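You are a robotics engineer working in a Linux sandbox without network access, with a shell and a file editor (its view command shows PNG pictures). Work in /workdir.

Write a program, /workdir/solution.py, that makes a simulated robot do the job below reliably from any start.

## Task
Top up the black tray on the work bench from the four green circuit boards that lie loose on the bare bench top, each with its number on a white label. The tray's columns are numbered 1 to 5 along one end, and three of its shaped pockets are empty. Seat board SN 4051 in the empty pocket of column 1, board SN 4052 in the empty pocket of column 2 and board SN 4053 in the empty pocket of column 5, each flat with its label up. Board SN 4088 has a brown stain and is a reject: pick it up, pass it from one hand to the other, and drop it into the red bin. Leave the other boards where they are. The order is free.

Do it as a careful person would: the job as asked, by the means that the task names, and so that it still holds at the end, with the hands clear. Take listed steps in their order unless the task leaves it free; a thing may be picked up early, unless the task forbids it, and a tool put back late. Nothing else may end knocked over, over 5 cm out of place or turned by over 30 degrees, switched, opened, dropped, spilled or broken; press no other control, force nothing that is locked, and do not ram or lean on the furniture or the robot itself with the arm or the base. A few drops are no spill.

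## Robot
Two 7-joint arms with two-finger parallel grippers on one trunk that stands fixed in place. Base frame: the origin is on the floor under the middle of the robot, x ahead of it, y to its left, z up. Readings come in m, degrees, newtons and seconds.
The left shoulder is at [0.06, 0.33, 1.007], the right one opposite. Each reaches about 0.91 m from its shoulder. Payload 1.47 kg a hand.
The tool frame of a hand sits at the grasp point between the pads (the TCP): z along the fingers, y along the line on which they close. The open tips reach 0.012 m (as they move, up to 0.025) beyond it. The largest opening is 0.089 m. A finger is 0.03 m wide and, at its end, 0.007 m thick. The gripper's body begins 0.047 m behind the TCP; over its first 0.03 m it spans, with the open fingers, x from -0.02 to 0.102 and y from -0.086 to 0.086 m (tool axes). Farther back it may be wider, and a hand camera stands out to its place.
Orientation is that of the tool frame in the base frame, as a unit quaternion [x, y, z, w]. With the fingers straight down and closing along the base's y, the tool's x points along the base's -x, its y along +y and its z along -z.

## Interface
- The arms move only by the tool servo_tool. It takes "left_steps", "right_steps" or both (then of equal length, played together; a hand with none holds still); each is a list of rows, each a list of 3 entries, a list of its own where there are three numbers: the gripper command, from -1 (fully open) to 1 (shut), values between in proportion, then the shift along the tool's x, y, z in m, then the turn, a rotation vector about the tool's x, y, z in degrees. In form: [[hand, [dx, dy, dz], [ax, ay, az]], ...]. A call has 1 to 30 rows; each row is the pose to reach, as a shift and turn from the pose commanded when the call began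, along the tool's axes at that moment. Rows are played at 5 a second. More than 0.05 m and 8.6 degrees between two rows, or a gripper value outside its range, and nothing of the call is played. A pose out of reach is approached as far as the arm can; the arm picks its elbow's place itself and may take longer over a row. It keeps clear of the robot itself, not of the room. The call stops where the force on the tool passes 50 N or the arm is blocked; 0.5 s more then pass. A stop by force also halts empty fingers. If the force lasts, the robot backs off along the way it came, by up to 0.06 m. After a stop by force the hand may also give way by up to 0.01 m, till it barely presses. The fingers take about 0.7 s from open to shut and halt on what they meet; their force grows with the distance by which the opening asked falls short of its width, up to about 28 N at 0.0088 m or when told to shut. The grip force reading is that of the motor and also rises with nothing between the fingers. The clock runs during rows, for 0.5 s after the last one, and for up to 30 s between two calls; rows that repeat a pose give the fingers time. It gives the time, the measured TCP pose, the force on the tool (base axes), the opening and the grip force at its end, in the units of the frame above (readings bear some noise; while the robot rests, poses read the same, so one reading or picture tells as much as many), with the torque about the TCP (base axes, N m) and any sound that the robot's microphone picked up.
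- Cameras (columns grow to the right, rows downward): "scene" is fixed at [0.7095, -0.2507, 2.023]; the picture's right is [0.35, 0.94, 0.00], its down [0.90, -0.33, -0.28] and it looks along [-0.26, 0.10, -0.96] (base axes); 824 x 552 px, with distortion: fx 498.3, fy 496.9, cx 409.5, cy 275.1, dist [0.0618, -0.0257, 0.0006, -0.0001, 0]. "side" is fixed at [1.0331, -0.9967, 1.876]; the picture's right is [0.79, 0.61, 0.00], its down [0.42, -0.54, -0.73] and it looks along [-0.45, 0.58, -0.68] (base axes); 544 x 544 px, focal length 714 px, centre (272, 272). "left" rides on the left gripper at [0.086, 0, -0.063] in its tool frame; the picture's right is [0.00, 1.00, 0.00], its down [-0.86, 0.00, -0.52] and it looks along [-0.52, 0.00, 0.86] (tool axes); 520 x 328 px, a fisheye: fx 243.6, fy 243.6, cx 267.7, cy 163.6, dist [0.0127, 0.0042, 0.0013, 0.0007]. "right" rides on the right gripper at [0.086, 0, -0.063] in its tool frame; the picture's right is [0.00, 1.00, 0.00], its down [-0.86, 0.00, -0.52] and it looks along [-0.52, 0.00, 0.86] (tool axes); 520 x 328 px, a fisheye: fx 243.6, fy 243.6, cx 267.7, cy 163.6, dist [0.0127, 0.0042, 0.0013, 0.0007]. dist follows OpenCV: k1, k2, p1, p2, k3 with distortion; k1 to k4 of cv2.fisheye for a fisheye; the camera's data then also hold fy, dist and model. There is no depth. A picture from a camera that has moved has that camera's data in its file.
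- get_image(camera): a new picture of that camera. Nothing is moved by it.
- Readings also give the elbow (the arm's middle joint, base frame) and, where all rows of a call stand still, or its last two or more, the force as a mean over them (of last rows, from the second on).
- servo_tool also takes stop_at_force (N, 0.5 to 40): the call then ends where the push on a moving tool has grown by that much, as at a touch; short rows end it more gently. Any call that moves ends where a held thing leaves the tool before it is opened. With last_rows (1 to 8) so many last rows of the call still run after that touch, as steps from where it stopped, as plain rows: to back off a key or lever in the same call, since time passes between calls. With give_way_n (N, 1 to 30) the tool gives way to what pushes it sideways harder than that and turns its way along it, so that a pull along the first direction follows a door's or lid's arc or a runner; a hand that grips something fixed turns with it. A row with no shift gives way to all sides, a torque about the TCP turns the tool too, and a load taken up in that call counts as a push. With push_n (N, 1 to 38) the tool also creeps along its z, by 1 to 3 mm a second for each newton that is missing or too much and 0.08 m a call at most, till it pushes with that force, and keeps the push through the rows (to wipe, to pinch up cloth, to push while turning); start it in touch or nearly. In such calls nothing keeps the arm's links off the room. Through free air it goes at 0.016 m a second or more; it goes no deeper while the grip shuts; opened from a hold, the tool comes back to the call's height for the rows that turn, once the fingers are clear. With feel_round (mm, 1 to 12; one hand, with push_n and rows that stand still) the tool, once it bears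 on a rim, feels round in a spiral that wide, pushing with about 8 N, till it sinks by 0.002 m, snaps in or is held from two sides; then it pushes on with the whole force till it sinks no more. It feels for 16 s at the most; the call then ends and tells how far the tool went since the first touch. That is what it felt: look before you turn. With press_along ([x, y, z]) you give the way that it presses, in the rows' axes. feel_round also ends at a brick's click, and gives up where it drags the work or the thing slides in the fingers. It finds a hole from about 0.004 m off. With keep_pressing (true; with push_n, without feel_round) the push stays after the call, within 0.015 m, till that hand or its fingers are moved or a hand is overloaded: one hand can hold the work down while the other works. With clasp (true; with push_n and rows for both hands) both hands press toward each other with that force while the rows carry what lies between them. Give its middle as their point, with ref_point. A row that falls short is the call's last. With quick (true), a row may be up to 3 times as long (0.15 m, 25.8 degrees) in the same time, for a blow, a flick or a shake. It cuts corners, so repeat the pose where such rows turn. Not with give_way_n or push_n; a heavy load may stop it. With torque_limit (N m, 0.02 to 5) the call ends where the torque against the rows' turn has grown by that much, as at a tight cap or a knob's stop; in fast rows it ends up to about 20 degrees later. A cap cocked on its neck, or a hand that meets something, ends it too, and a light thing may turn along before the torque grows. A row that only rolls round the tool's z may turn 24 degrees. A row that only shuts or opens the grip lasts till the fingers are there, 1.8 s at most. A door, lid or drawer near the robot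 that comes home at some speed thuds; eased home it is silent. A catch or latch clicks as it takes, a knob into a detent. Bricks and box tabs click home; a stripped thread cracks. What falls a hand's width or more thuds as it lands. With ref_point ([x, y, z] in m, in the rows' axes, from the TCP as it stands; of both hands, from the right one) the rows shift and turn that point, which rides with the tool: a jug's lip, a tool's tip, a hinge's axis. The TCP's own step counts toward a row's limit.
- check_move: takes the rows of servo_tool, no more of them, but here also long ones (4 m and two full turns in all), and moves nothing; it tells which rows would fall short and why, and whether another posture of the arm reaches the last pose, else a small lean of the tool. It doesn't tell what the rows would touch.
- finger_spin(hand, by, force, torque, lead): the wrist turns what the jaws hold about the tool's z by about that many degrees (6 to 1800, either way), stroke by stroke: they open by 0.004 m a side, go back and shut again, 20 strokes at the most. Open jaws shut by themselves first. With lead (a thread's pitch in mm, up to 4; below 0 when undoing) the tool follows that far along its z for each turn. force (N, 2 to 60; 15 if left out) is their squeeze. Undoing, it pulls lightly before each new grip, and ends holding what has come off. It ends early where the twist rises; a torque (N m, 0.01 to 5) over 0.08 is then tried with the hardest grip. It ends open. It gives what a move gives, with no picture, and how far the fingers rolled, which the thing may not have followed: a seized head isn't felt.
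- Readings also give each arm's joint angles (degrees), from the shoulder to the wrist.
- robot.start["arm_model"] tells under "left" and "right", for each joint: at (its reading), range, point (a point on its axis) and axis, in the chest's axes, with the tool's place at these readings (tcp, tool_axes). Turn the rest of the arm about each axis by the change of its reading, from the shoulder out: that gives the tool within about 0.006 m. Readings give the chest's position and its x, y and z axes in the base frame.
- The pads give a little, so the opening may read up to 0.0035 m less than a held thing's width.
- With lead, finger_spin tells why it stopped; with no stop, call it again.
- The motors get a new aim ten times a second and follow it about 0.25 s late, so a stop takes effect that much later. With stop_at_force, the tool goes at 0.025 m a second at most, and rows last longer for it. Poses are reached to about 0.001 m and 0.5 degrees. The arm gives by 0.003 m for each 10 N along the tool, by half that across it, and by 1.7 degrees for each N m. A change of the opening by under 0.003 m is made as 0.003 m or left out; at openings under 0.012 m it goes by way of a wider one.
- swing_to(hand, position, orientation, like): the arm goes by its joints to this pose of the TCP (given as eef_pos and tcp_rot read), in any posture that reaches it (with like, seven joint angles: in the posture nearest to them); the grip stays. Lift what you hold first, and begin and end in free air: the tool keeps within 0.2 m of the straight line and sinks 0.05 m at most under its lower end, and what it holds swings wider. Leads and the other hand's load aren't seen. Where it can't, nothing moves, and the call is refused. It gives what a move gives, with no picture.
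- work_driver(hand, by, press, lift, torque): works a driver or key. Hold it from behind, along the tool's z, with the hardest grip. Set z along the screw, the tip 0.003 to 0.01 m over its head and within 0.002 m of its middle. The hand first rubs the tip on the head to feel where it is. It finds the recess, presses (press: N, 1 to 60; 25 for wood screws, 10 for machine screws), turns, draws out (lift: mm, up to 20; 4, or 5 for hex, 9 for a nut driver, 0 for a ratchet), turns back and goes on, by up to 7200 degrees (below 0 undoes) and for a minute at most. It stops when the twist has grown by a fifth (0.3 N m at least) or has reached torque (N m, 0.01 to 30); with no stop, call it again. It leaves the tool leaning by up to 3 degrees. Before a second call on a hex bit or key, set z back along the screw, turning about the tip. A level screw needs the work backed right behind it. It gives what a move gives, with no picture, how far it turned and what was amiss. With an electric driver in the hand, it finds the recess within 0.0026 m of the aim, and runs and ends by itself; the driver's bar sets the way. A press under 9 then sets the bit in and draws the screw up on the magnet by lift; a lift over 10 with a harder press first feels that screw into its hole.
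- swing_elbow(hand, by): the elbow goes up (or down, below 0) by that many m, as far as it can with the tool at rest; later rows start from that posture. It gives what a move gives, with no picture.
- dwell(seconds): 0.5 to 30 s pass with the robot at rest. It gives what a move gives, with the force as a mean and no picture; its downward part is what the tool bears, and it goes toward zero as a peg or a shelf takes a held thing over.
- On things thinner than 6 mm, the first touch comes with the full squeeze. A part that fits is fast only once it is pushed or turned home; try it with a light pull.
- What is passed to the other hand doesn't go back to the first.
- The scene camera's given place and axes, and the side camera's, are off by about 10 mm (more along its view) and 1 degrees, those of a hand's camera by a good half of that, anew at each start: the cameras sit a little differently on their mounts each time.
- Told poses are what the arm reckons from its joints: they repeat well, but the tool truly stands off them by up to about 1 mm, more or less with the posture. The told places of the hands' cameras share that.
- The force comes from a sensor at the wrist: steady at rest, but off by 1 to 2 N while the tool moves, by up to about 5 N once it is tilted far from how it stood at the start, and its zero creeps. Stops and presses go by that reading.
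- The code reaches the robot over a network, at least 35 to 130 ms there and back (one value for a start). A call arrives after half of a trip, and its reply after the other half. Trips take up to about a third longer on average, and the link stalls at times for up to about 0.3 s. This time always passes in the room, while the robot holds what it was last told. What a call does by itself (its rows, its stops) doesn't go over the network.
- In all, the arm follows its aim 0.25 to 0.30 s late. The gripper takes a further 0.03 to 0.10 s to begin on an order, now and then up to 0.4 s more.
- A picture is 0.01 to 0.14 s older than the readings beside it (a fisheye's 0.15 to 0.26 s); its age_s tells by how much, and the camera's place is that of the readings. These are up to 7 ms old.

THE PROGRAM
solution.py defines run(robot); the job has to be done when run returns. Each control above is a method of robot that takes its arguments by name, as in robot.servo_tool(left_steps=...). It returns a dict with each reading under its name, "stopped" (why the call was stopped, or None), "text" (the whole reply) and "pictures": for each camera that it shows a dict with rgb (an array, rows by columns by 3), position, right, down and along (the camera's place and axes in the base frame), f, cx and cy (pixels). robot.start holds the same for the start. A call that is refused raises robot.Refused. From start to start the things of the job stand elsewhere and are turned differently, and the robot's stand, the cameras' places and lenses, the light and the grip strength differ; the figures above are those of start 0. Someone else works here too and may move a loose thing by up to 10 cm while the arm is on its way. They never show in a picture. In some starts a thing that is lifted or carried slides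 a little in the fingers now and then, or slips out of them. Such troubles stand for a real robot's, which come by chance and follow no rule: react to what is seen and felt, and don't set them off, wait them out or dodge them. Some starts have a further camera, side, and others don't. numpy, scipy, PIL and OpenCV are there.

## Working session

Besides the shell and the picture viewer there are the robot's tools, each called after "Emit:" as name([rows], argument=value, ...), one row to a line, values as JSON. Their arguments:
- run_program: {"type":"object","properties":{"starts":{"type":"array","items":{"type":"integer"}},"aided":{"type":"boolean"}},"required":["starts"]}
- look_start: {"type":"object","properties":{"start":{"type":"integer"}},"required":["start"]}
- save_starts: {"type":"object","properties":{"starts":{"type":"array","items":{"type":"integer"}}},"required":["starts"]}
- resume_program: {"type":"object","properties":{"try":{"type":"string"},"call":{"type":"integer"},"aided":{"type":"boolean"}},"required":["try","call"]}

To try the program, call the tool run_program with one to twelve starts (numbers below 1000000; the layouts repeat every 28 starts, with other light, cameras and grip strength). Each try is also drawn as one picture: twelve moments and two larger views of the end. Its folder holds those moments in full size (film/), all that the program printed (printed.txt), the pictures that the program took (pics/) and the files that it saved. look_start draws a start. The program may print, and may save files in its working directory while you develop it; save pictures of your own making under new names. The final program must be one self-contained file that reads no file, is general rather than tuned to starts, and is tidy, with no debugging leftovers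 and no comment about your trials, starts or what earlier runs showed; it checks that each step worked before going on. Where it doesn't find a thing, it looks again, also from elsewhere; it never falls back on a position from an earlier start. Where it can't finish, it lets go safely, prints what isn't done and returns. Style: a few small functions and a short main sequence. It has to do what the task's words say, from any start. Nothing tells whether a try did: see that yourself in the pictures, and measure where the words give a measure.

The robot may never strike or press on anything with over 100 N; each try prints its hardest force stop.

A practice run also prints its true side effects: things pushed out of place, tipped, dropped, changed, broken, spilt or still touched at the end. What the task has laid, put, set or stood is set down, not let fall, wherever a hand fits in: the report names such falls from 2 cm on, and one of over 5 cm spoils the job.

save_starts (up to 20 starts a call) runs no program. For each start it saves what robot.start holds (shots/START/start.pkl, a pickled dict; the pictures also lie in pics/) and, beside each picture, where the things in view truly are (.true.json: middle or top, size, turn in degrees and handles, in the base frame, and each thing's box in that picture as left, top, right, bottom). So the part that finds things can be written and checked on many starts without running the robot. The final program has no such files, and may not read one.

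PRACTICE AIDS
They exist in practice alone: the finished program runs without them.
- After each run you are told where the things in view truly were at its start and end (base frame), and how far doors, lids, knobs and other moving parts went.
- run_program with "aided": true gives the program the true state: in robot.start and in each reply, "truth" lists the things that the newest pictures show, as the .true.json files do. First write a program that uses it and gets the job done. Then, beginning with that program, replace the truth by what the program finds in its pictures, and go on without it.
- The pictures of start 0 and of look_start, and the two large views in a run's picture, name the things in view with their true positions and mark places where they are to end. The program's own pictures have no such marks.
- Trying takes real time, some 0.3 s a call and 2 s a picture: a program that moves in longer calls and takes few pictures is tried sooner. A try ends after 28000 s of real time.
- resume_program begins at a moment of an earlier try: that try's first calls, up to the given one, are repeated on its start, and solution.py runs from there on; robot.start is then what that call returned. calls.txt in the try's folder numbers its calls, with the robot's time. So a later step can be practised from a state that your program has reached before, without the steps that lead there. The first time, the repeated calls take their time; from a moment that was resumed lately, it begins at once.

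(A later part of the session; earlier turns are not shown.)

```bash
cd /workdir && ls && wc -l dev/p?.py && cat dev/p0.py dev/p1.py
```

```text
dev
pics
runs
shots
solution.py
start0
   64 dev/p0.py
  193 dev/p1.py
  221 dev/p2.py
  149 dev/p3.py
  153 dev/p4.py
  350 dev/p5.py
 1130 total
import collections
import functools
import itertools

import cv2
import numpy as np
from scipy.ndimage import gaussian_filter1d
from scipy.spatial.transform import Rotation

COLUMNS, REJECT = {"4051": 1, "4052": 2, "4053": 5}, "4088"
NUMBERS = [*COLUMNS, REJECT]
UP = np.array([0.0, 0.0, 1.0])


class Trouble(Exception):
    """A step did not work."""


# ---------------------------------------------------------------- poses

def pose(at=(0, 0, 0), turn=(0, 0, 0)):
    """4 x 4 pose from a place and a rotation vector in degrees."""
    out = np.eye(4)
    out[:3, :3] = Rotation.from_rotvec(turn, degrees=True).as_matrix()
    out[:3, 3] = at
    return out


def frame_of(x, y, z, at):
    return np.vstack([np.column_stack([x, y, z, at]), [0, 0, 0, 1]])


def turn_of(frame):
    return Rotation.from_matrix(frame[:3, :3]).as_rotvec(degrees=True)


def heading(frame):
    return np.degrees(np.arctan2(frame[1, 0], frame[0, 0]))


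def carry(frame, points):
    return np.asarray(points) @ frame[:3, :3].T + frame[:3, 3]


def carry_each(frames, points):
    return np.array([carry(frame, points) for frame in frames])


def gap(one, other):
    """Distance (m) and angle (degrees) between two poses."""
    step = inv(one) @ other
    return norm(step[:3, 3]), norm(turn_of(step))


def near(one, other, distance, angle):
    return np.all(np.less(gap(one, other), (distance, angle)))


def pointing_down(yaw, lean=0.0):
    """Tool turned so that its x has this heading; a lean lifts the camera's side."""
    return pose(turn=(0, 0, yaw)) @ pose(turn=(180, 0, 0)) @ pose(turn=(0, lean, 0))


inv, norm = np.linalg.inv, np.linalg.norm

# ---------------------------------------------------------------- moving

BENCH_HEIGHT, HEADROOM = 0.88, 0.11


def batches(path):
    return np.array_split(path, len(path) // 25 + 1)


def overhead(tools, room=HEADROOM):
    """The poses, each raised till the whole hand is above all that stands about."""
    tools = np.array(tools)
    tools[:, 2, 3] += (BENCH_HEIGHT + room - carry_each(tools, hand_points(0.04))[..., 2].min(1)).clip(0)
    return tools


class Arm:
    """One arm: its readings, what it can reach, and its moves."""

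    def __init__(self, robot, readings, bench, name):
        self.robot, self.readings, self.bench, self.name = robot, readings, bench, name
        model = robot.start["arm_model"][name]
        chest = frame_of(*robot.start["chest axes"], robot.start["chest position"])
        self.rest = np.radians(model["at"])
        self.limit = np.radians(model["range"]) + np.radians([8, -8])
        self.points = carry(chest, model["point"])
        axes = np.array(model["axis"]) @ chest[:3, :3].T
        self.axes = axes / norm(axes, axis=1, keepdims=True)
        self.home = chest @ frame_of(*model["tool_axes"], model["tcp"])
        self.shoulder, self.sense = self.points[0], self.axes[0, 2]
        self.grip, self.held, self.refuge = -1.0, None, None
        self.mount, self.gauged = np.eye(4), 0.0

    def read(self, what):
        return np.array(self.readings[f"{self.name}_{what}"])

    @property
    def tool(self):
        return pose(self.read("eef_pos"), Rotation.from_quat(self.read("tcp_rot")).as_rotvec(degrees=True))

    def polar(self, frame):
        """A tool pose as bearing, distance, height, two tilts and spin about the shoulder."""
        x, y = frame[:2, 3] - self.shoulder[:2]
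        bearing = np.degrees(np.arctan2(y, x))
        local = pose(turn=-bearing * UP) @ frame
        axis = np.cross(local[:3, 2], UP)
        tilt = axis / (norm(axis) + 1e-9) * np.degrees(np.arctan2(norm(axis), -local[2, 2]))
        return np.array([bearing, np.hypot(x, y), frame[2, 3], *tilt[:2], heading(pose(turn=-tilt) @ local)])

    def placed(self, bearing, distance, height, roll, pitch, spin):
        return pose((*self.shoulder[:2], height), bearing * UP) @ pose((distance, 0, 0), (roll, pitch, 0)) @ pointing_down(spin)

    def forward(self, joints):
        """Tool poses, joint places and joint axes for rows of joint angles."""
        frame = np.tile(np.eye(4), (len(joints), 1, 1))
        places, axes = [], []
        for point, axis, angle in zip(self.points, self.axes, (joints - self.rest).T):
            places.append(frame[:, :3, :3] @ point + frame[:, :3, 3])
            axes.append(frame[:, :3, :3] @ axis)
            link = np.tile(np.eye(4), (len(joints), 1, 1))
            link[:, :3, :3] = Rotation.from_rotvec(angle[:, None] * axis).as_matrix()
            link[:, :3, 3] = point - link[:, :3, :3] @ point
            frame = frame @ link
        return frame @ self.home, np.stack(places, 1), np.stack(axes, 1)

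    def solve(self, goals, joints):
        """Joint angles near the given ones that reach the goals, and whether they do."""
        for _ in range(20):
            tools, places, axes = self.forward(joints)
            twist = Rotation.from_matrix(goals[:, :3, :3] @ tools[:, :3, :3].transpose(0, 2, 1)).as_rotvec()
            error = np.hstack([goals[:, :3, 3] - tools[:, :3, 3], 0.2 * twist])
            slope = np.concatenate([np.cross(axes, tools[:, None, :3, 3] - places), 0.2 * axes], 2)
            pull = (slope @ error[..., None])[..., 0]
            slope[((joints <= self.limit[:, 0]) & (pull < 0)) | ((joints >= self.limit[:, 1]) & (pull > 0))] = 0
            step = (slope @ np.linalg.solve(slope.transpose(0, 2, 1) @ slope + 2e-4 * np.eye(6), error[..., None]))[..., 0]
            joints = np.clip(joints + step / np.maximum(1, np.abs(step).max(1, keepdims=True) / 0.4), *self.limit.T)
        return joints, norm(error, axis=1) < 5e-4

    def postures(self, goals):
        """For each goal, how awkward its easiest elbow-up posture is (infinite if there is none), and that posture."""
        seeds = [[self.sense * bearing - swivel, 30, swivel, 80, 0, 80, -self.sense * turn]
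                 for bearing, *_, spin in map(self.polar, goals) for swivel in (-40, 0, 40) for turn in (spin, -spin)]
        joints, reached = self.solve(np.repeat(goals, 6, 0), np.radians(seeds))
        elbow = self.forward(joints)[1][:, 3, 2] - self.shoulder[2]
        room = np.minimum(joints - self.limit[:, 0], self.limit[:, 1] - joints).min(1)
        cost = 4 * np.maximum(0, 0.3 - room) + 3 * np.maximum(0, 0.9 - joints[:, 3]) + 0.3 * np.abs(joints[:, [2, 4]]).sum(1)
        cost = np.where(reached & (elbow > 0.08) & (joints[:, 3] > 0.52), cost, np.inf).reshape(-1, 6)
        return cost.min(1), np.degrees(joints[6 * np.arange(len(cost)) + cost.argmin(1)])

    def effort(self, tools):
        """How awkward it is to come down to each of these poses."""
        return self.postures(np.vstack([tools, overhead(tools)]))[0].reshape(2, -1).sum(0)

    def call(self, method, **arguments):
        reply = getattr(self.robot, method)(**arguments)
        self.readings.update(reply)
        if self.held is not None:
            self.bench.last_place = (self.tool @ self.held)[:3, 3]
            if self.read("opening") < 0.008 or "left the tool" in str(reply["stopped"]):
                self.held = None
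                raise Trouble(f"the board slipped out of the {self.name} hand")
        return reply["stopped"]

    def rows(self, path):
        ways = inv(self.tool) @ np.array(path)
        return {f"{self.name}_steps": [[self.grip, way[:3, 3].tolist(), turn_of(way).tolist()] for way in ways]}

    def move(self, goal, touch=None, **options):
        """Straight move; with touch it ends at that force, and the lighter that is, the slower it goes. Tells whether it got there."""
        start = self.tool
        way = inv(start) @ goal
        count = int(max(norm(way[:3, 3]) / (min(0.005, 0.0003 * touch ** 2) if touch else 0.025), norm(turn_of(way)) / 6)) + 1
        path = [start @ pose(way[:3, 3] * k, turn_of(way) * k) for k in np.arange(1, count + 1) / count] + [goal]
        if touch:
            options["stop_at_force"] = touch
        return not any(self.call("servo_tool", **self.rows(part), **options) for part in batches(path))

    def set_opening(self, width):
        self.grip = float(np.clip(1 - width / 0.0445, -1, 1))
        self.call("servo_tool", **self.rows([self.tool] * 2))

    def take(self, board, width):
        self.set_opening(0)
        if abs(self.read("opening") - width) > 0.004:
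            raise Trouble(f"the {self.name} hand missed the board")
        self.held, self.refuge = inv(self.tool) @ board, self.tool

    def release(self, by=0.01):
        self.held = None
        self.set_opening(self.read("opening") + by)

    def arc(self, goal, via):
        """A way round the shoulder that keeps the last joint in its range: high and drawn in when empty, else low."""
        start, end = self.polar(self.tool), self.polar(goal)
        for place, last_joint in ((start, self.read("joint angles")[6]), (end, self.postures([goal])[1][0, 6])):
            place[5] -= 360 * np.round((place[5] + self.sense * last_joint) / 360)
        done = np.linspace(np.zeros(6), np.ones(6), 200)
        if self.held is None:
            early, late = (slice(1, 5), 0) if end[1] < start[1] else (0, slice(1, 5))
            done[:, early], done[:, late] = 1 - (1 - done[:, early]) ** 2.5, done[:, late] ** 2.5
        path = np.array([self.placed(*between) for between in start + done * (end - start)])
        return overhead(path) if self.held is None else self.bench.low_way(path, self.held, via)

    def travel(self, goal, via=None):
        """Up, and across to above the goal."""
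        path = self.arc(goal, via)
        if not near(self.tool, path[0], 0.003, 1):
            self.move(path[0])
        if near(self.tool, path[-1], 0.003, 1):
            return
        rows = np.cumsum([np.max(np.divide(gap(one, other), (0.032, 6))) for one, other in zip(path, path[1:])])
        for part in batches([*path[1:][np.diff(rows.astype(int), prepend=0) > 0], path[-1], path[-1]]):
            if "every row is in reach" not in self.robot.check_move(**self.rows(part))["text"]:
                self.swing(path[-1])
                break
            if self.call("servo_tool", **self.rows(part)):
                break
        if not near(self.tool, path[-1], 0.01, 3):
            raise Trouble(f"the {self.name} hand did not get there")

    def swing(self, goal):
        """Goes by the joints, high up, where no smooth way leads to the goal."""
        start, end = overhead([self.tool, goal], HEADROOM + 0.08)
        self.move(start)
        self.call("swing_to", hand=self.name, position=end[:3, 3].tolist(),
                  orientation=Rotation.from_matrix(end[:3, :3]).as_quat().tolist(), like=self.postures([end])[1][0].tolist())
        self.move(goal)

    def reach(self, goal):
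        """Travels and comes gently down to the goal."""
        self.travel(goal)
        if not near(self.tool, goal, 0.002, 1) and not self.move(goal, touch=4) and not near(self.tool, goal, 0.004, 3):
            raise Trouble(f"something is in the {self.name} hand's way")

    def look(self):
        """A picture of the hand's camera, whose mount is gauged by where it shows the open fingers."""
        picture = self.robot.get_image(camera=self.name)["pictures"][self.name]
        view, opening = View(picture), self.read("opening")
        if opening > 0.085:
            fingers, share = view.fit(finger_edges(opening), self.tool, [6, 6, 6, 0.3, 0.3, 0.6], (20, 12, 6, 3, 2))
            if share > self.gauged:
                self.mount, self.gauged = inv(view.camera) @ self.tool @ inv(fingers) @ view.camera, share
        view.camera = view.camera @ self.mount
        view.hide(self.tool, hand_blocks(opening)[:4])
        return view

    def check_hold(self):
        """Measures how the board sits in the fingers; gives the picture."""
        view, pivot = self.look(), pose((0, 0, 0.02))
        guesses = [self.tool @ pivot @ pose(turn=(0, droop, 0)) @ inv(pivot) @ self.held for droop in (0, -10, 10, -22, 22)]
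        self.held = inv(self.tool) @ fit_board(view, guesses)
        return view
```

```bash
cd /workdir && cat dev/p2.py dev/p3.py
```

```text
# ---------------------------------------------------------------- shapes

LIGHT, GREEN = np.array([0.3, 0.4, 0.3]), np.array([-1.0, 2.0, -1.0])
BOARD, TRAY, BIN = (0.092, 0.058, 0.0136), (0.58, 0.42, 0.075), (0.16, 0.115, 0.06)
BOARD_CORNERS = np.array(list(itertools.product((-0.5, 0, 0.5), (-0.5, 0.5), (0, 1)))) * BOARD
PCB, CONNECTOR = 0.0016, (-0.034, -0.01)
OUTLINE = [(46, -29), (46, 29), (-13, 29), (-13, 10), (-46, 10), (-46, -29)]
POCKET = [(48.3, -31), (48.3, 31), (-16, 31), (-16, 12), (-48.3, 12), (-48.3, -31)]
PLATE, SEAT = 0.014, 0.031
CAMERA = np.array([0.086, 0, -0.063])
CELLS = {(row, column): pose((0.168 - 0.112 * row, 0.0735 * (column - 3), 0))
         for row in range(4) for column in range(1, 6)}


def rectangle(x0, x1, y0, y1):
    return [(x1, y0), (x1, y1), (x0, y1), (x0, y0)]


def disc(x, y, radius):
    return [(x + radius * np.cos(a), y + radius * np.sin(a)) for a in np.arange(8) * np.pi / 4]


# What is on a board: outline (mm), height (mm), brightness.
PARTS = {"label": (rectangle(31.8, 40.8, -5, 21), 1.7, 1.0),
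         "pins": (rectangle(5.6, 19, -3.6, 9.8), 1.8, 0.95),
         "chip": (rectangle(7.1, 17.5, -2.1, 8.3), 2.6, 0.3),
         "coil": (rectangle(-9.5, -0.5, 14.8, 25.3), 5.0, 0.3),
         "resistor": (rectangle(-8.6, -3.2, -19.7, -7.7), 3.0, 0.85),
         "diode": (rectangle(8.4, 14.8, 15.5, 23.7), 3.5, 0.85),
         "fuse": (rectangle(24.3, 28.3, -7.7, 0.3), 3.0, 0.85),
         "crystal": (rectangle(20, 28.3, 18.3, 22.5), 4.0, 0.95),
         "pad": (disc(41, -24, 3.1), 1.6, 0.85),
         "other pad": (disc(41, 24, 3.1), 1.6, 0.85),
         "can": (disc(18.6, -18.9, 5.5), 9.0, 0.8),
         "other can": (disc(34.3, -16.7, 5.5), 9.0, 0.8),
         "connector": (rectangle(-44.5, -25.5, -27.5, 7.5), 13.6, 0.25)}

# Digits as pen strokes, in tenths of a millimetre.
STROKES = {"0": [0, 18, 7, 14, 10, 5, 10, -5, 7, -14, 0, -18, -7, -14, -10, -5, -10, 5, -7, 14, 0, 18],
           "1": [-9, 11, 1, 18, 1, -17, -10, -17, 13, -17],
           "2": [-10, 11, -6, 17, 1, 18, 7, 16, 10, 9, 7, 2, -6, -9, -10, -17, 13, -17],
           "3": [-10, 11, -6, 17, 1, 18, 7, 16, 9, 9, 5, 2, -3, 1, 6, 0, 11, -8, 8, -15, 0, -18, -7, -16, -11, -10],
           "5": [11, 18, -7, 18, -9, 0, -3, 4, 5, 4, 10, -2, 11, -8, 7, -15, 0, -18, -7, -16, -11, -11],
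           "8": [0, 1, 7, 4, 9, 10, 6, 16, 0, 18, -6, 16, -9, 10, -7, 4, 7, -1, 10, -8, 7, -15, 0, -18, -7, -15, -10, -8, -7, -1, 0, 1]}


def edges(corners, height, colour, spacing, margin=0.0):
    """Rows of point, direction, outward normal and colour change along a flat polygon (mm)."""
    rows = []
    corners = np.array([(x, y, height) for x, y in corners]) / 1000
    for one, other in zip(corners, np.roll(corners, -1, 0)):
        length = norm(other - one) * 1000
        along = (other - one) / norm(other - one)
        count = max(1, round((length - 2 * margin) / spacing))
        for far in margin + (np.arange(count) + 0.5) / count * (length - 2 * margin):
            rows.append([one + along * far / 1000, along, np.cross(along, UP), colour])
    return np.array(rows)


def board_edges():
    rim = edges(OUTLINE, 1.6, -GREEN, 3.5, 1)
    rows = [rim[rim[:, 0, 0] > -0.02]]
    for name, colour in (("label", GREEN), ("pins", GREEN), ("chip", LIGHT), ("coil", LIGHT), ("resistor", GREEN),
                         ("diode", GREEN), ("fuse", GREEN), ("pad", np.array([-1.5, 0.5, 1])), ("other pad", np.array([-1.5, 0.5, 1]))):
        rows.append(edges(*PARTS[name][:2], colour, 3, 0.5))
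    return np.vstack(rows)


def tray_edges():
    rim = edges(POCKET, 1000 * PLATE, 2 * LIGHT, 7, 4)
    rim = rim[norm(rim[:, 0, :2] - (-0.048, CONNECTOR[1]), axis=1) > 0.011]
    return np.vstack([rim + [cell[:3, 3], [0] * 3, [0] * 3, [0] * 3] for cell in CELLS.values()])


def box_gap(points, frame, size, wall=np.inf):
    """How far the points keep from a box on the frame's plane, or from its walls: sideways, and upward."""
    local = carry(inv(frame), points)
    out = np.abs(local[..., :2]) - np.divide(size[:2], 2)
    beside = norm(out.clip(0), axis=-1) + out.max(-1).clip(max=0)
    return np.maximum(beside, -wall - beside), local[..., 2] - size[2]


def tip_reach(opening):
    """How far the finger tips stand beyond the TCP."""
    return np.sqrt(0.055 ** 2 - (opening / 2 - 0.009) ** 2) - 0.03


def finger_edges(opening):
    half, tip = opening / 2, tip_reach(opening) - 0.0027
    rows = []
    for side in (-1, 1):
        x, y, z = np.eye(3) * [1, side, 1]
        for k in np.linspace(0, 1, 6):
            rows += [[0.016 * x + (half + 0.0068) * y + (tip - 0.002 - 0.007 * k) * z, z, y, LIGHT],
                     [0.016 * x + (half + 0.0035 + 0.0025 * k) * y + tip * z, y, z, LIGHT],
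                     [-0.0144 * x + (half + 0.0002) * y + (tip - 0.006 - 0.022 * k) * z, z, -y, LIGHT],
                     [(0.01 - 0.02 * k) * x + half * y + (tip + 0.00127) * z, x, -y, LIGHT]]
    return np.array(rows)


def hand_blocks(opening):
    """The hand as convex blocks, each given by its corners in the tool frame; the fingers come first."""
    half, tip = opening / 2, tip_reach(opening)
    root = [(half, tip - 0.042), (half + 0.015, tip - 0.042)]
    finger = root + [(half, tip), (half + 0.009, tip)]
    link = root + [(0.051 + 0.8 * half, tip - 0.066 - 0.35 * half), (0.012, -0.08)]
    blocks = [[(x, side * y, z) for x in (-width, width) for y, z in section]
              for width, section in ((0.016, finger), (0.013, link)) for side in (-1, 1)]
    blocks.append([(x, y, z) for width, z in ((0.022, -0.047), (0.05, -0.22)) for x in (-width, width) for y in (-0.05, 0.05)])
    for x, z in (((-0.058, -0.03), (-0.08, -0.12)), ((0.07, 0.105), (-0.06, -0.1))):
        blocks.append(list(itertools.product(x, (-0.02, 0.02), z)))
    return np.array(blocks)


@functools.cache
def hand_points(opening):
    blocks = hand_blocks(opening)
    one, other = np.triu_indices(8, 1)
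    return np.concatenate([blocks] + [blocks[:, one] * k + blocks[:, other] * (1 - k) for k in (0.3, 0.7)], 1).reshape(-1, 3)


BOARD_EDGES, BACK_EDGES, TRAY_EDGES = board_edges(), edges(OUTLINE, 0, -GREEN, 3.5, 1), tray_edges()


# ---------------------------------------------------------------- seeing

class View:
    """A picture, its colour cast taken out, with its camera."""

    def __init__(self, picture, mount=np.eye(4)):
        self.lens = picture
        self.camera = frame_of(*(picture[key] for key in ("right", "down", "along", "position"))) @ mount
        rgb = picture["rgb"].astype(np.float32)
        light = rgb.mean(2)
        bright = (light > np.percentile(light, 50)) & (rgb.max(2) < 250)
        cast = np.median(rgb[bright] / light[bright, None], 0)
        self.rgb = rgb / (cast * np.percentile(light, 90)).astype(np.float32)
        self.clear = np.ones(light.shape, np.uint8)
        if picture.get("model") == "fisheye":
            rows, columns = np.indices(light.shape)
            self.clear[np.hypot(columns - picture["cx"], rows - picture["cy"]) > 1.02 * picture["f"]] = 0

    def project(self, points):
        x, y, z = np.moveaxis(carry(inv(self.camera), points), -1, 0)
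        lens = self.lens
        k = lens.get("dist", np.zeros(5))
        if lens.get("model") == "fisheye":
            off = np.hypot(x, y) + 1e-9
            angle = np.arctan2(off, z)
            scale = angle * np.polyval([*k[::-1], 1], angle ** 2) / off
            u, v = x * scale, y * scale
        else:
            x, y = x / z, y / z
            square = x * x + y * y
            scale = np.polyval([k[4], k[1], k[0], 1], np.minimum(square, 1.5))
            u = x * scale + 2 * k[2] * x * y + k[3] * (square + 2 * x * x)
            v = y * scale + 2 * k[3] * x * y + k[2] * (square + 2 * y * y)
        return np.stack([lens["cx"] + lens["f"] * u, lens["cy"] + lens.get("fy", lens["f"]) * v], -1)

    def hide(self, frame, blocks):
        """Marks what these blocks cover as unseen."""
        for block in blocks:
            hull = cv2.convexHull(self.project(carry(frame, block)).round().astype(np.int32))
            cv2.fillConvexPoly(self.clear, hull, 0)
            cv2.polylines(self.clear, [hull], True, 0, 5)

    def sample(self, pixels):
        """Colours at a grid of pixels, and whether they are seen."""
        pixels = pixels.astype(np.float32)
        return cv2.remap(self.rgb, pixels, None, cv2.INTER_CUBIC), cv2.remap(self.clear, pixels, None, cv2.INTER_NEAREST) > 0

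    def faces(self, frame):
        return carry(inv(frame), self.camera[:3, 3])[2] > 0

    def sees(self, points):
        return self.sample(self.project(points)[None])[1][0]

    def flat(self, frame, half, cell):
        """The picture as it lies on the frame's plane: columns along its x, rows along its y."""
        x, y = np.meshgrid(*(np.arange(-round(h / cell), round(h / cell) + 1) * cell for h in half))
        return self.sample(self.project(carry(frame, np.dstack([x, y, 0 * x]))))

    def edge_offsets(self, model, frame, reach):
        """For each edge point: its pixel normal, how far along it the edge is seen, its strength, whether in view."""
        at, ahead, outside = (self.project(carry(frame, model[:, 0] + 0.001 * way)) for way in (0, model[:, 1], model[:, 2]))
        along = (ahead - at) / norm(ahead - at, axis=1, keepdims=True)
        normal = along[:, ::-1] * [1, -1]
        size = ((outside - at) * normal).sum(1)
        normal *= np.sign(size)[:, None]
        steps = np.arange(-reach - 2, reach + 2.1, 0.5)
        line = at[:, None] + steps[:, None] * normal[:, None]
        colours = sum(self.sample(line + side * along[:, None])[0] for side in (-1, 0, 1)) / 3
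        rise = np.gradient(gaussian_filter1d((colours @ model[:, 3, :, None])[..., 0], 1.5, mode="nearest"), axis=1)
        best = 3 + (rise * np.exp(-0.25 * (steps / reach) ** 2))[:, 3:-3].argmax(1)
        before, peak, after = (rise[np.arange(len(at)), best + k] for k in (-1, 0, 1))
        offset = steps[best] + np.clip(0.25 * (after - before) / np.maximum(2 * peak - before - after, 1e-6), -0.5, 0.5)
        return normal, offset, peak, self.sample(at[None])[1][0] & (np.abs(size) > 0.2)

    def fit(self, model, guess, slack, reaches=(6, 4, 2.5, 2)):
        """The pose near the guess at which the model's edges lie on the picture's, and the share that do.

        slack: how far the guess may be off along (mm) and about (degrees) its axes."""
        def placed(change):
            return guess @ pose(change[:3] / 1000, change[3:])

        change = np.zeros(6)
        prior = np.diag(1 / np.square(slack))
        for reach in reaches:
            normal, offset, strength, seen = self.edge_offsets(model, placed(change), reach)
            if seen.sum() < 20:
                return guess, 0.0
            across = [(self.project(carry(placed(change + d), model[:, 0])) * normal).sum(1) for d in np.vstack([np.zeros(6), 0.1 * np.eye(6)])]
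            slope = (np.array(across[1:]) - across[0]).T / 0.1
            trust = seen * np.clip(strength / 0.012 - 0.25, 0, 1)
            step = np.zeros(6)
            for width in np.geomspace(reach, reach / 4, 8):
                weight = trust / (1 + ((offset - slope @ step) / width) ** 2) ** 2
                step = np.linalg.solve((slope.T * weight) @ slope + prior, (slope.T * weight) @ offset - prior @ change)
            change = change + step
        return placed(change), (trust * (np.abs(offset - slope @ step) < 0.9)).sum() / seen.sum()

def blur(picture, width):
    return cv2.GaussianBlur(picture, (0, 0), width)


@functools.cache
def board_templates(cell, step, label_side):
    """A board at each turn: its greenness, its brightness, and what it covers."""
    middle, half = 150, round(0.057 / cell)
    top = np.zeros((2 * middle + 1, 2 * middle + 1, 3), np.float32)
    for corners, colour in [(OUTLINE, (1, 0.65, 1))] + [(corners, (0, light, 1)) for corners, _, light in PARTS.values() if label_side]:
        cv2.fillPoly(top, [np.round(2 * np.array(corners) + middle).astype(np.int32)], colour)
    top = blur(top, 1600 * cell)
    turned = []
    for turn in range(0, 360, step):
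        warp = cv2.getRotationMatrix2D((middle, middle), -turn, 0.0005 / cell)
        warp[:, 2] += half - middle
        turned.append(cv2.warpAffine(top, warp, (2 * half + 1, 2 * half + 1)))
    green, light, cover = np.moveaxis(turned, -1, 0)
    return green, light / np.maximum(cover, 0.01), cover


def likeness(patches, templates, weights):
    """Weighted correlation of each patch with each template."""
    patches, templates, weights = (np.reshape(stack, (len(stack), np.size(templates[0]))) for stack in (patches, templates, weights))
    weights = weights / weights.sum(1, keepdims=True)
    templates = templates - (templates * weights).sum(1, keepdims=True)
    spread = np.square(patches) @ weights.T - np.square(patches @ weights.T)
    return patches @ (templates * weights).T / np.sqrt((spread + 2e-4) * (np.square(templates) * weights).sum(1))


def spot_boards(view, plane, half, least=0.55):
    """Rough poses of the boards that lie on this plane round its origin, the clearest first."""
    cell, step = 0.003, 6
    green, light, cover = board_templates(cell, step, view.faces(plane))
    rim = len(cover[0]) // 2
    colours, seen = view.flat(plane @ pose(PCB * UP), np.ceil(np.divide(half, cell) + rim) * cell, cell / 2)
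    colours = blur(colours * seen[..., None], 1)[::2, ::2]
    maps = np.float32([colours @ GREEN / (blur(colours @ LIGHT, 3) + 0.1), colours @ LIGHT])
    greenish = (blur(maps[0], 5) - blur(maps[0], 16) > 0.012) & (cv2.dilate(blur(maps[0], 3), np.ones((25, 25))) < 0.6)
    rows, columns = np.nonzero(greenish[rim:-rim, rim:-rim])
    patches = np.lib.stride_tricks.sliding_window_view(maps, cover[0].shape, (1, 2))[:, rows, columns]
    scores = likeness(patches[0], green, np.array([cv2.dilate(one, np.ones((5, 5))) for one in cover]))
    if view.faces(plane):
        scores = np.minimum(scores, likeness(patches[1], light, cover ** 4))
    places = cell * np.column_stack([columns + rim - maps.shape[2] // 2, rows + rim - maps.shape[1] // 2, 0 * rows])
    boards = []
    while len(rows) and scores.max() > least:
        place, turn = np.unravel_index(scores.argmax(), scores.shape)
        boards.append(plane @ pose(places[place], turn * step * UP))
        scores[norm(places - places[place], axis=1) < 0.035] = 0
    return boards


def spot_tray(view, plane, half):
    """Rough pose of the tray, from the grid of its boards, whose size also corrects the camera's distance."""
    boards = spot_boards(view, plane, half)
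    places = np.array([board[:3, 3] for board in boards])
    cells = np.array([cell[:3, 3] for cell in CELLS.values()])
    votes = []
    for board, cell in itertools.product(boards, CELLS.values()):
        expected = carry(board @ inv(cell), cells)
        apart = norm(expected[:, None] - places, axis=2)
        filled = apart.min(1) < 0.025
        votes.append((filled.sum() - 0.7 * (view.sees(expected) & ~filled).sum(), filled, apart.argmin(1)))
    if not votes or max(vote[0] for vote in votes) < 4:
        raise Trouble("the tray is not in view")
    _, filled, nearest = max(votes, key=lambda vote: vote[0])
    warp = cv2.estimateAffinePartial2D(cells[filled, :2].copy(), places[nearest[filled], :2].copy(), ransacReprojThreshold=0.012)[0]
    middle = np.append(warp[:, 2], plane[2, 3])
    view.camera[:3, 3] = middle + (view.camera[:3, 3] - middle) / norm(warp[:, 0])
    return pose(middle, heading(warp) * UP)


def spot_bin(view, centre, half):
    """Pose of the red bin's foot, x along its length."""
    cell, turns = 0.003, np.arange(0, 180, 4)
    colours, seen = view.flat(pose(centre + BIN[2] * UP), half, cell)
    colours = blur(colours, 1)
    red = np.uint8(seen & (colours[..., 0] - colours[..., 1:].max(2) > 0.25 * colours[..., 0] + 0.03))
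    red = np.float32(np.where(cv2.morphologyEx(red, cv2.MORPH_CLOSE, np.ones((25, 25))), 1, -1 * seen))
    around = cell * np.dstack([*np.meshgrid(*[np.arange(-35, 36)] * 2), np.zeros((71, 71))])
    scores = np.array([cv2.filter2D(red, -1, np.float32(box_gap(around, pose(turn=turn * UP), BIN)[0] < 0), borderType=cv2.BORDER_CONSTANT) for turn in turns])
    if scores.max() * cell ** 2 < 0.3 * BIN[0] * BIN[1]:
        raise Trouble("the red bin is not in view")
    turn, row, column = np.unravel_index(scores.argmax(), scores.shape)
    return pose(centre + cell * np.array([column - red.shape[1] // 2, row - red.shape[0] // 2, 0]), turns[turn] * UP)


def fit_tray(view, rough):
    """The pose of the tray near this one, from the pocket rims whose inner wall the camera sees."""
    toward = carry(inv(rough), view.camera[:3, 3]) - TRAY_EDGES[:, 0]
    rims = TRAY_EDGES[(toward * TRAY_EDGES[:, 2]).sum(1) < 0.15 * toward[:, 2]]
    for along, across, enough in ((0, 0, 0.8), (4, 2, 0.7)):
        guesses = [rough @ pose((0.009 * x, 0.012 * y, 0)) for x in range(-along, along + 1) for y in range(-across, across + 1)]
        tray, share = max((view.fit(rims, guess, [8, 8, 15, 1, 1, 2], (10, 6, 4, 2.5, 2)) for guess in guesses), key=lambda fit: fit[1])
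        if share > enough:
            return view.fit(rims, tray, [8, 8, 8, 1, 1, 2], (3, 2))[0]
    raise Trouble("the tray is not where it was expected")


def green_area(view, frame, half):
    """How many square centimetres of this rectangle show the green of a board."""
    colours, seen = view.flat(frame, half, 0.002)
    return 0.04 * (seen & (blur(colours, 1) @ GREEN > 0.15 * blur(colours, 1) @ LIGHT + 0.03)).sum()


def match_board(view, guess):
    """The board's pose near this guess that suits the picture best, and how well it does."""
    if view.faces(guess):
        board, _ = view.fit(BOARD_EDGES, guess, [5, 5, 6, 6, 6, 5], (14, 10, 6, 4, 2.5, 2))
        return view.fit(BOARD_EDGES, board, [5, 5, 5, 4, 4, 5], (3, 2))
    board, share = view.fit(BACK_EDGES, guess, [5, 5, 0.5, 0.5, 0.5, 5], (14, 10, 6, 4, 2.5, 2))
    return board, share * green_area(view, board @ pose((0.016, 0, 0)), (0.024, 0.024)) / 25 - 0.15


def fit_board(view, guesses):
    """The pose of the board that the picture shows near one of these poses."""
    board, share = max((match_board(view, guess) for guess in guesses), key=lambda fit: fit[1])
    if share < 0.5:
        raise Trouble("the board is not where it was expected")
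    return board


def read_label(view, board):
    """For each number, how badly it fits the board's label and stain; a far view counts for little."""
    label, seen = view.flat(board @ pose((0.036, 0.0144, PCB), 90 * UP), (0.0052, 0.0031), 0.0001)
    chip, chip_seen = view.flat(board @ pose((0.0123, 0.0031, 0.0026)), (0.004, 0.004), 0.001)
    stained = (chip[..., 0] - chip[..., 2]).mean() > 0.25 * chip.mean()
    weight = np.clip((0.19 - gap(view.camera, board @ pose((0.036, 0.0144, 0)))[0]) / 0.05, 0.2, 1)
    misfits = []
    for number in NUMBERS:
        ink = np.zeros(seen.shape, np.float32)
        cv2.polylines(ink, [np.reshape(STROKES[digit], (-1, 2)) + (x, 31) for digit, x in zip(number[1:], (19, 52, 85))], False, 1, 4)
        match = max(cv2.matchTemplate(np.float32(-label @ LIGHT), blur(ink, width)[5:-5, 12:-4], cv2.TM_CCOEFF_NORMED).max() for width in (2.5, 3.5, 4.5, 6))
        misfits.append(seen.all() * weight * np.log(1 - match ** 2) + chip_seen.all() * (stained != (number == REJECT)))
    return np.array(misfits)


def empty_pockets(view, tray):
    """For each board that is to be seated, the cell of its column that shows no board."""
    pockets = {}
    for number, column in COLUMNS.items():
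        places = [tray @ CELLS[row, column] @ pose((0.016, 0, 0)) for row in range(4)]
        empty = [row for row, place in enumerate(places) if view.sees(place[None, :3, 3]) and green_area(view, place, (0.024, 0.024)) < 1.2]
        if len(empty) != 1:
            raise Trouble(f"column {column} does not show one empty pocket")
        pockets[number] = empty[0], column
    return pockets
```

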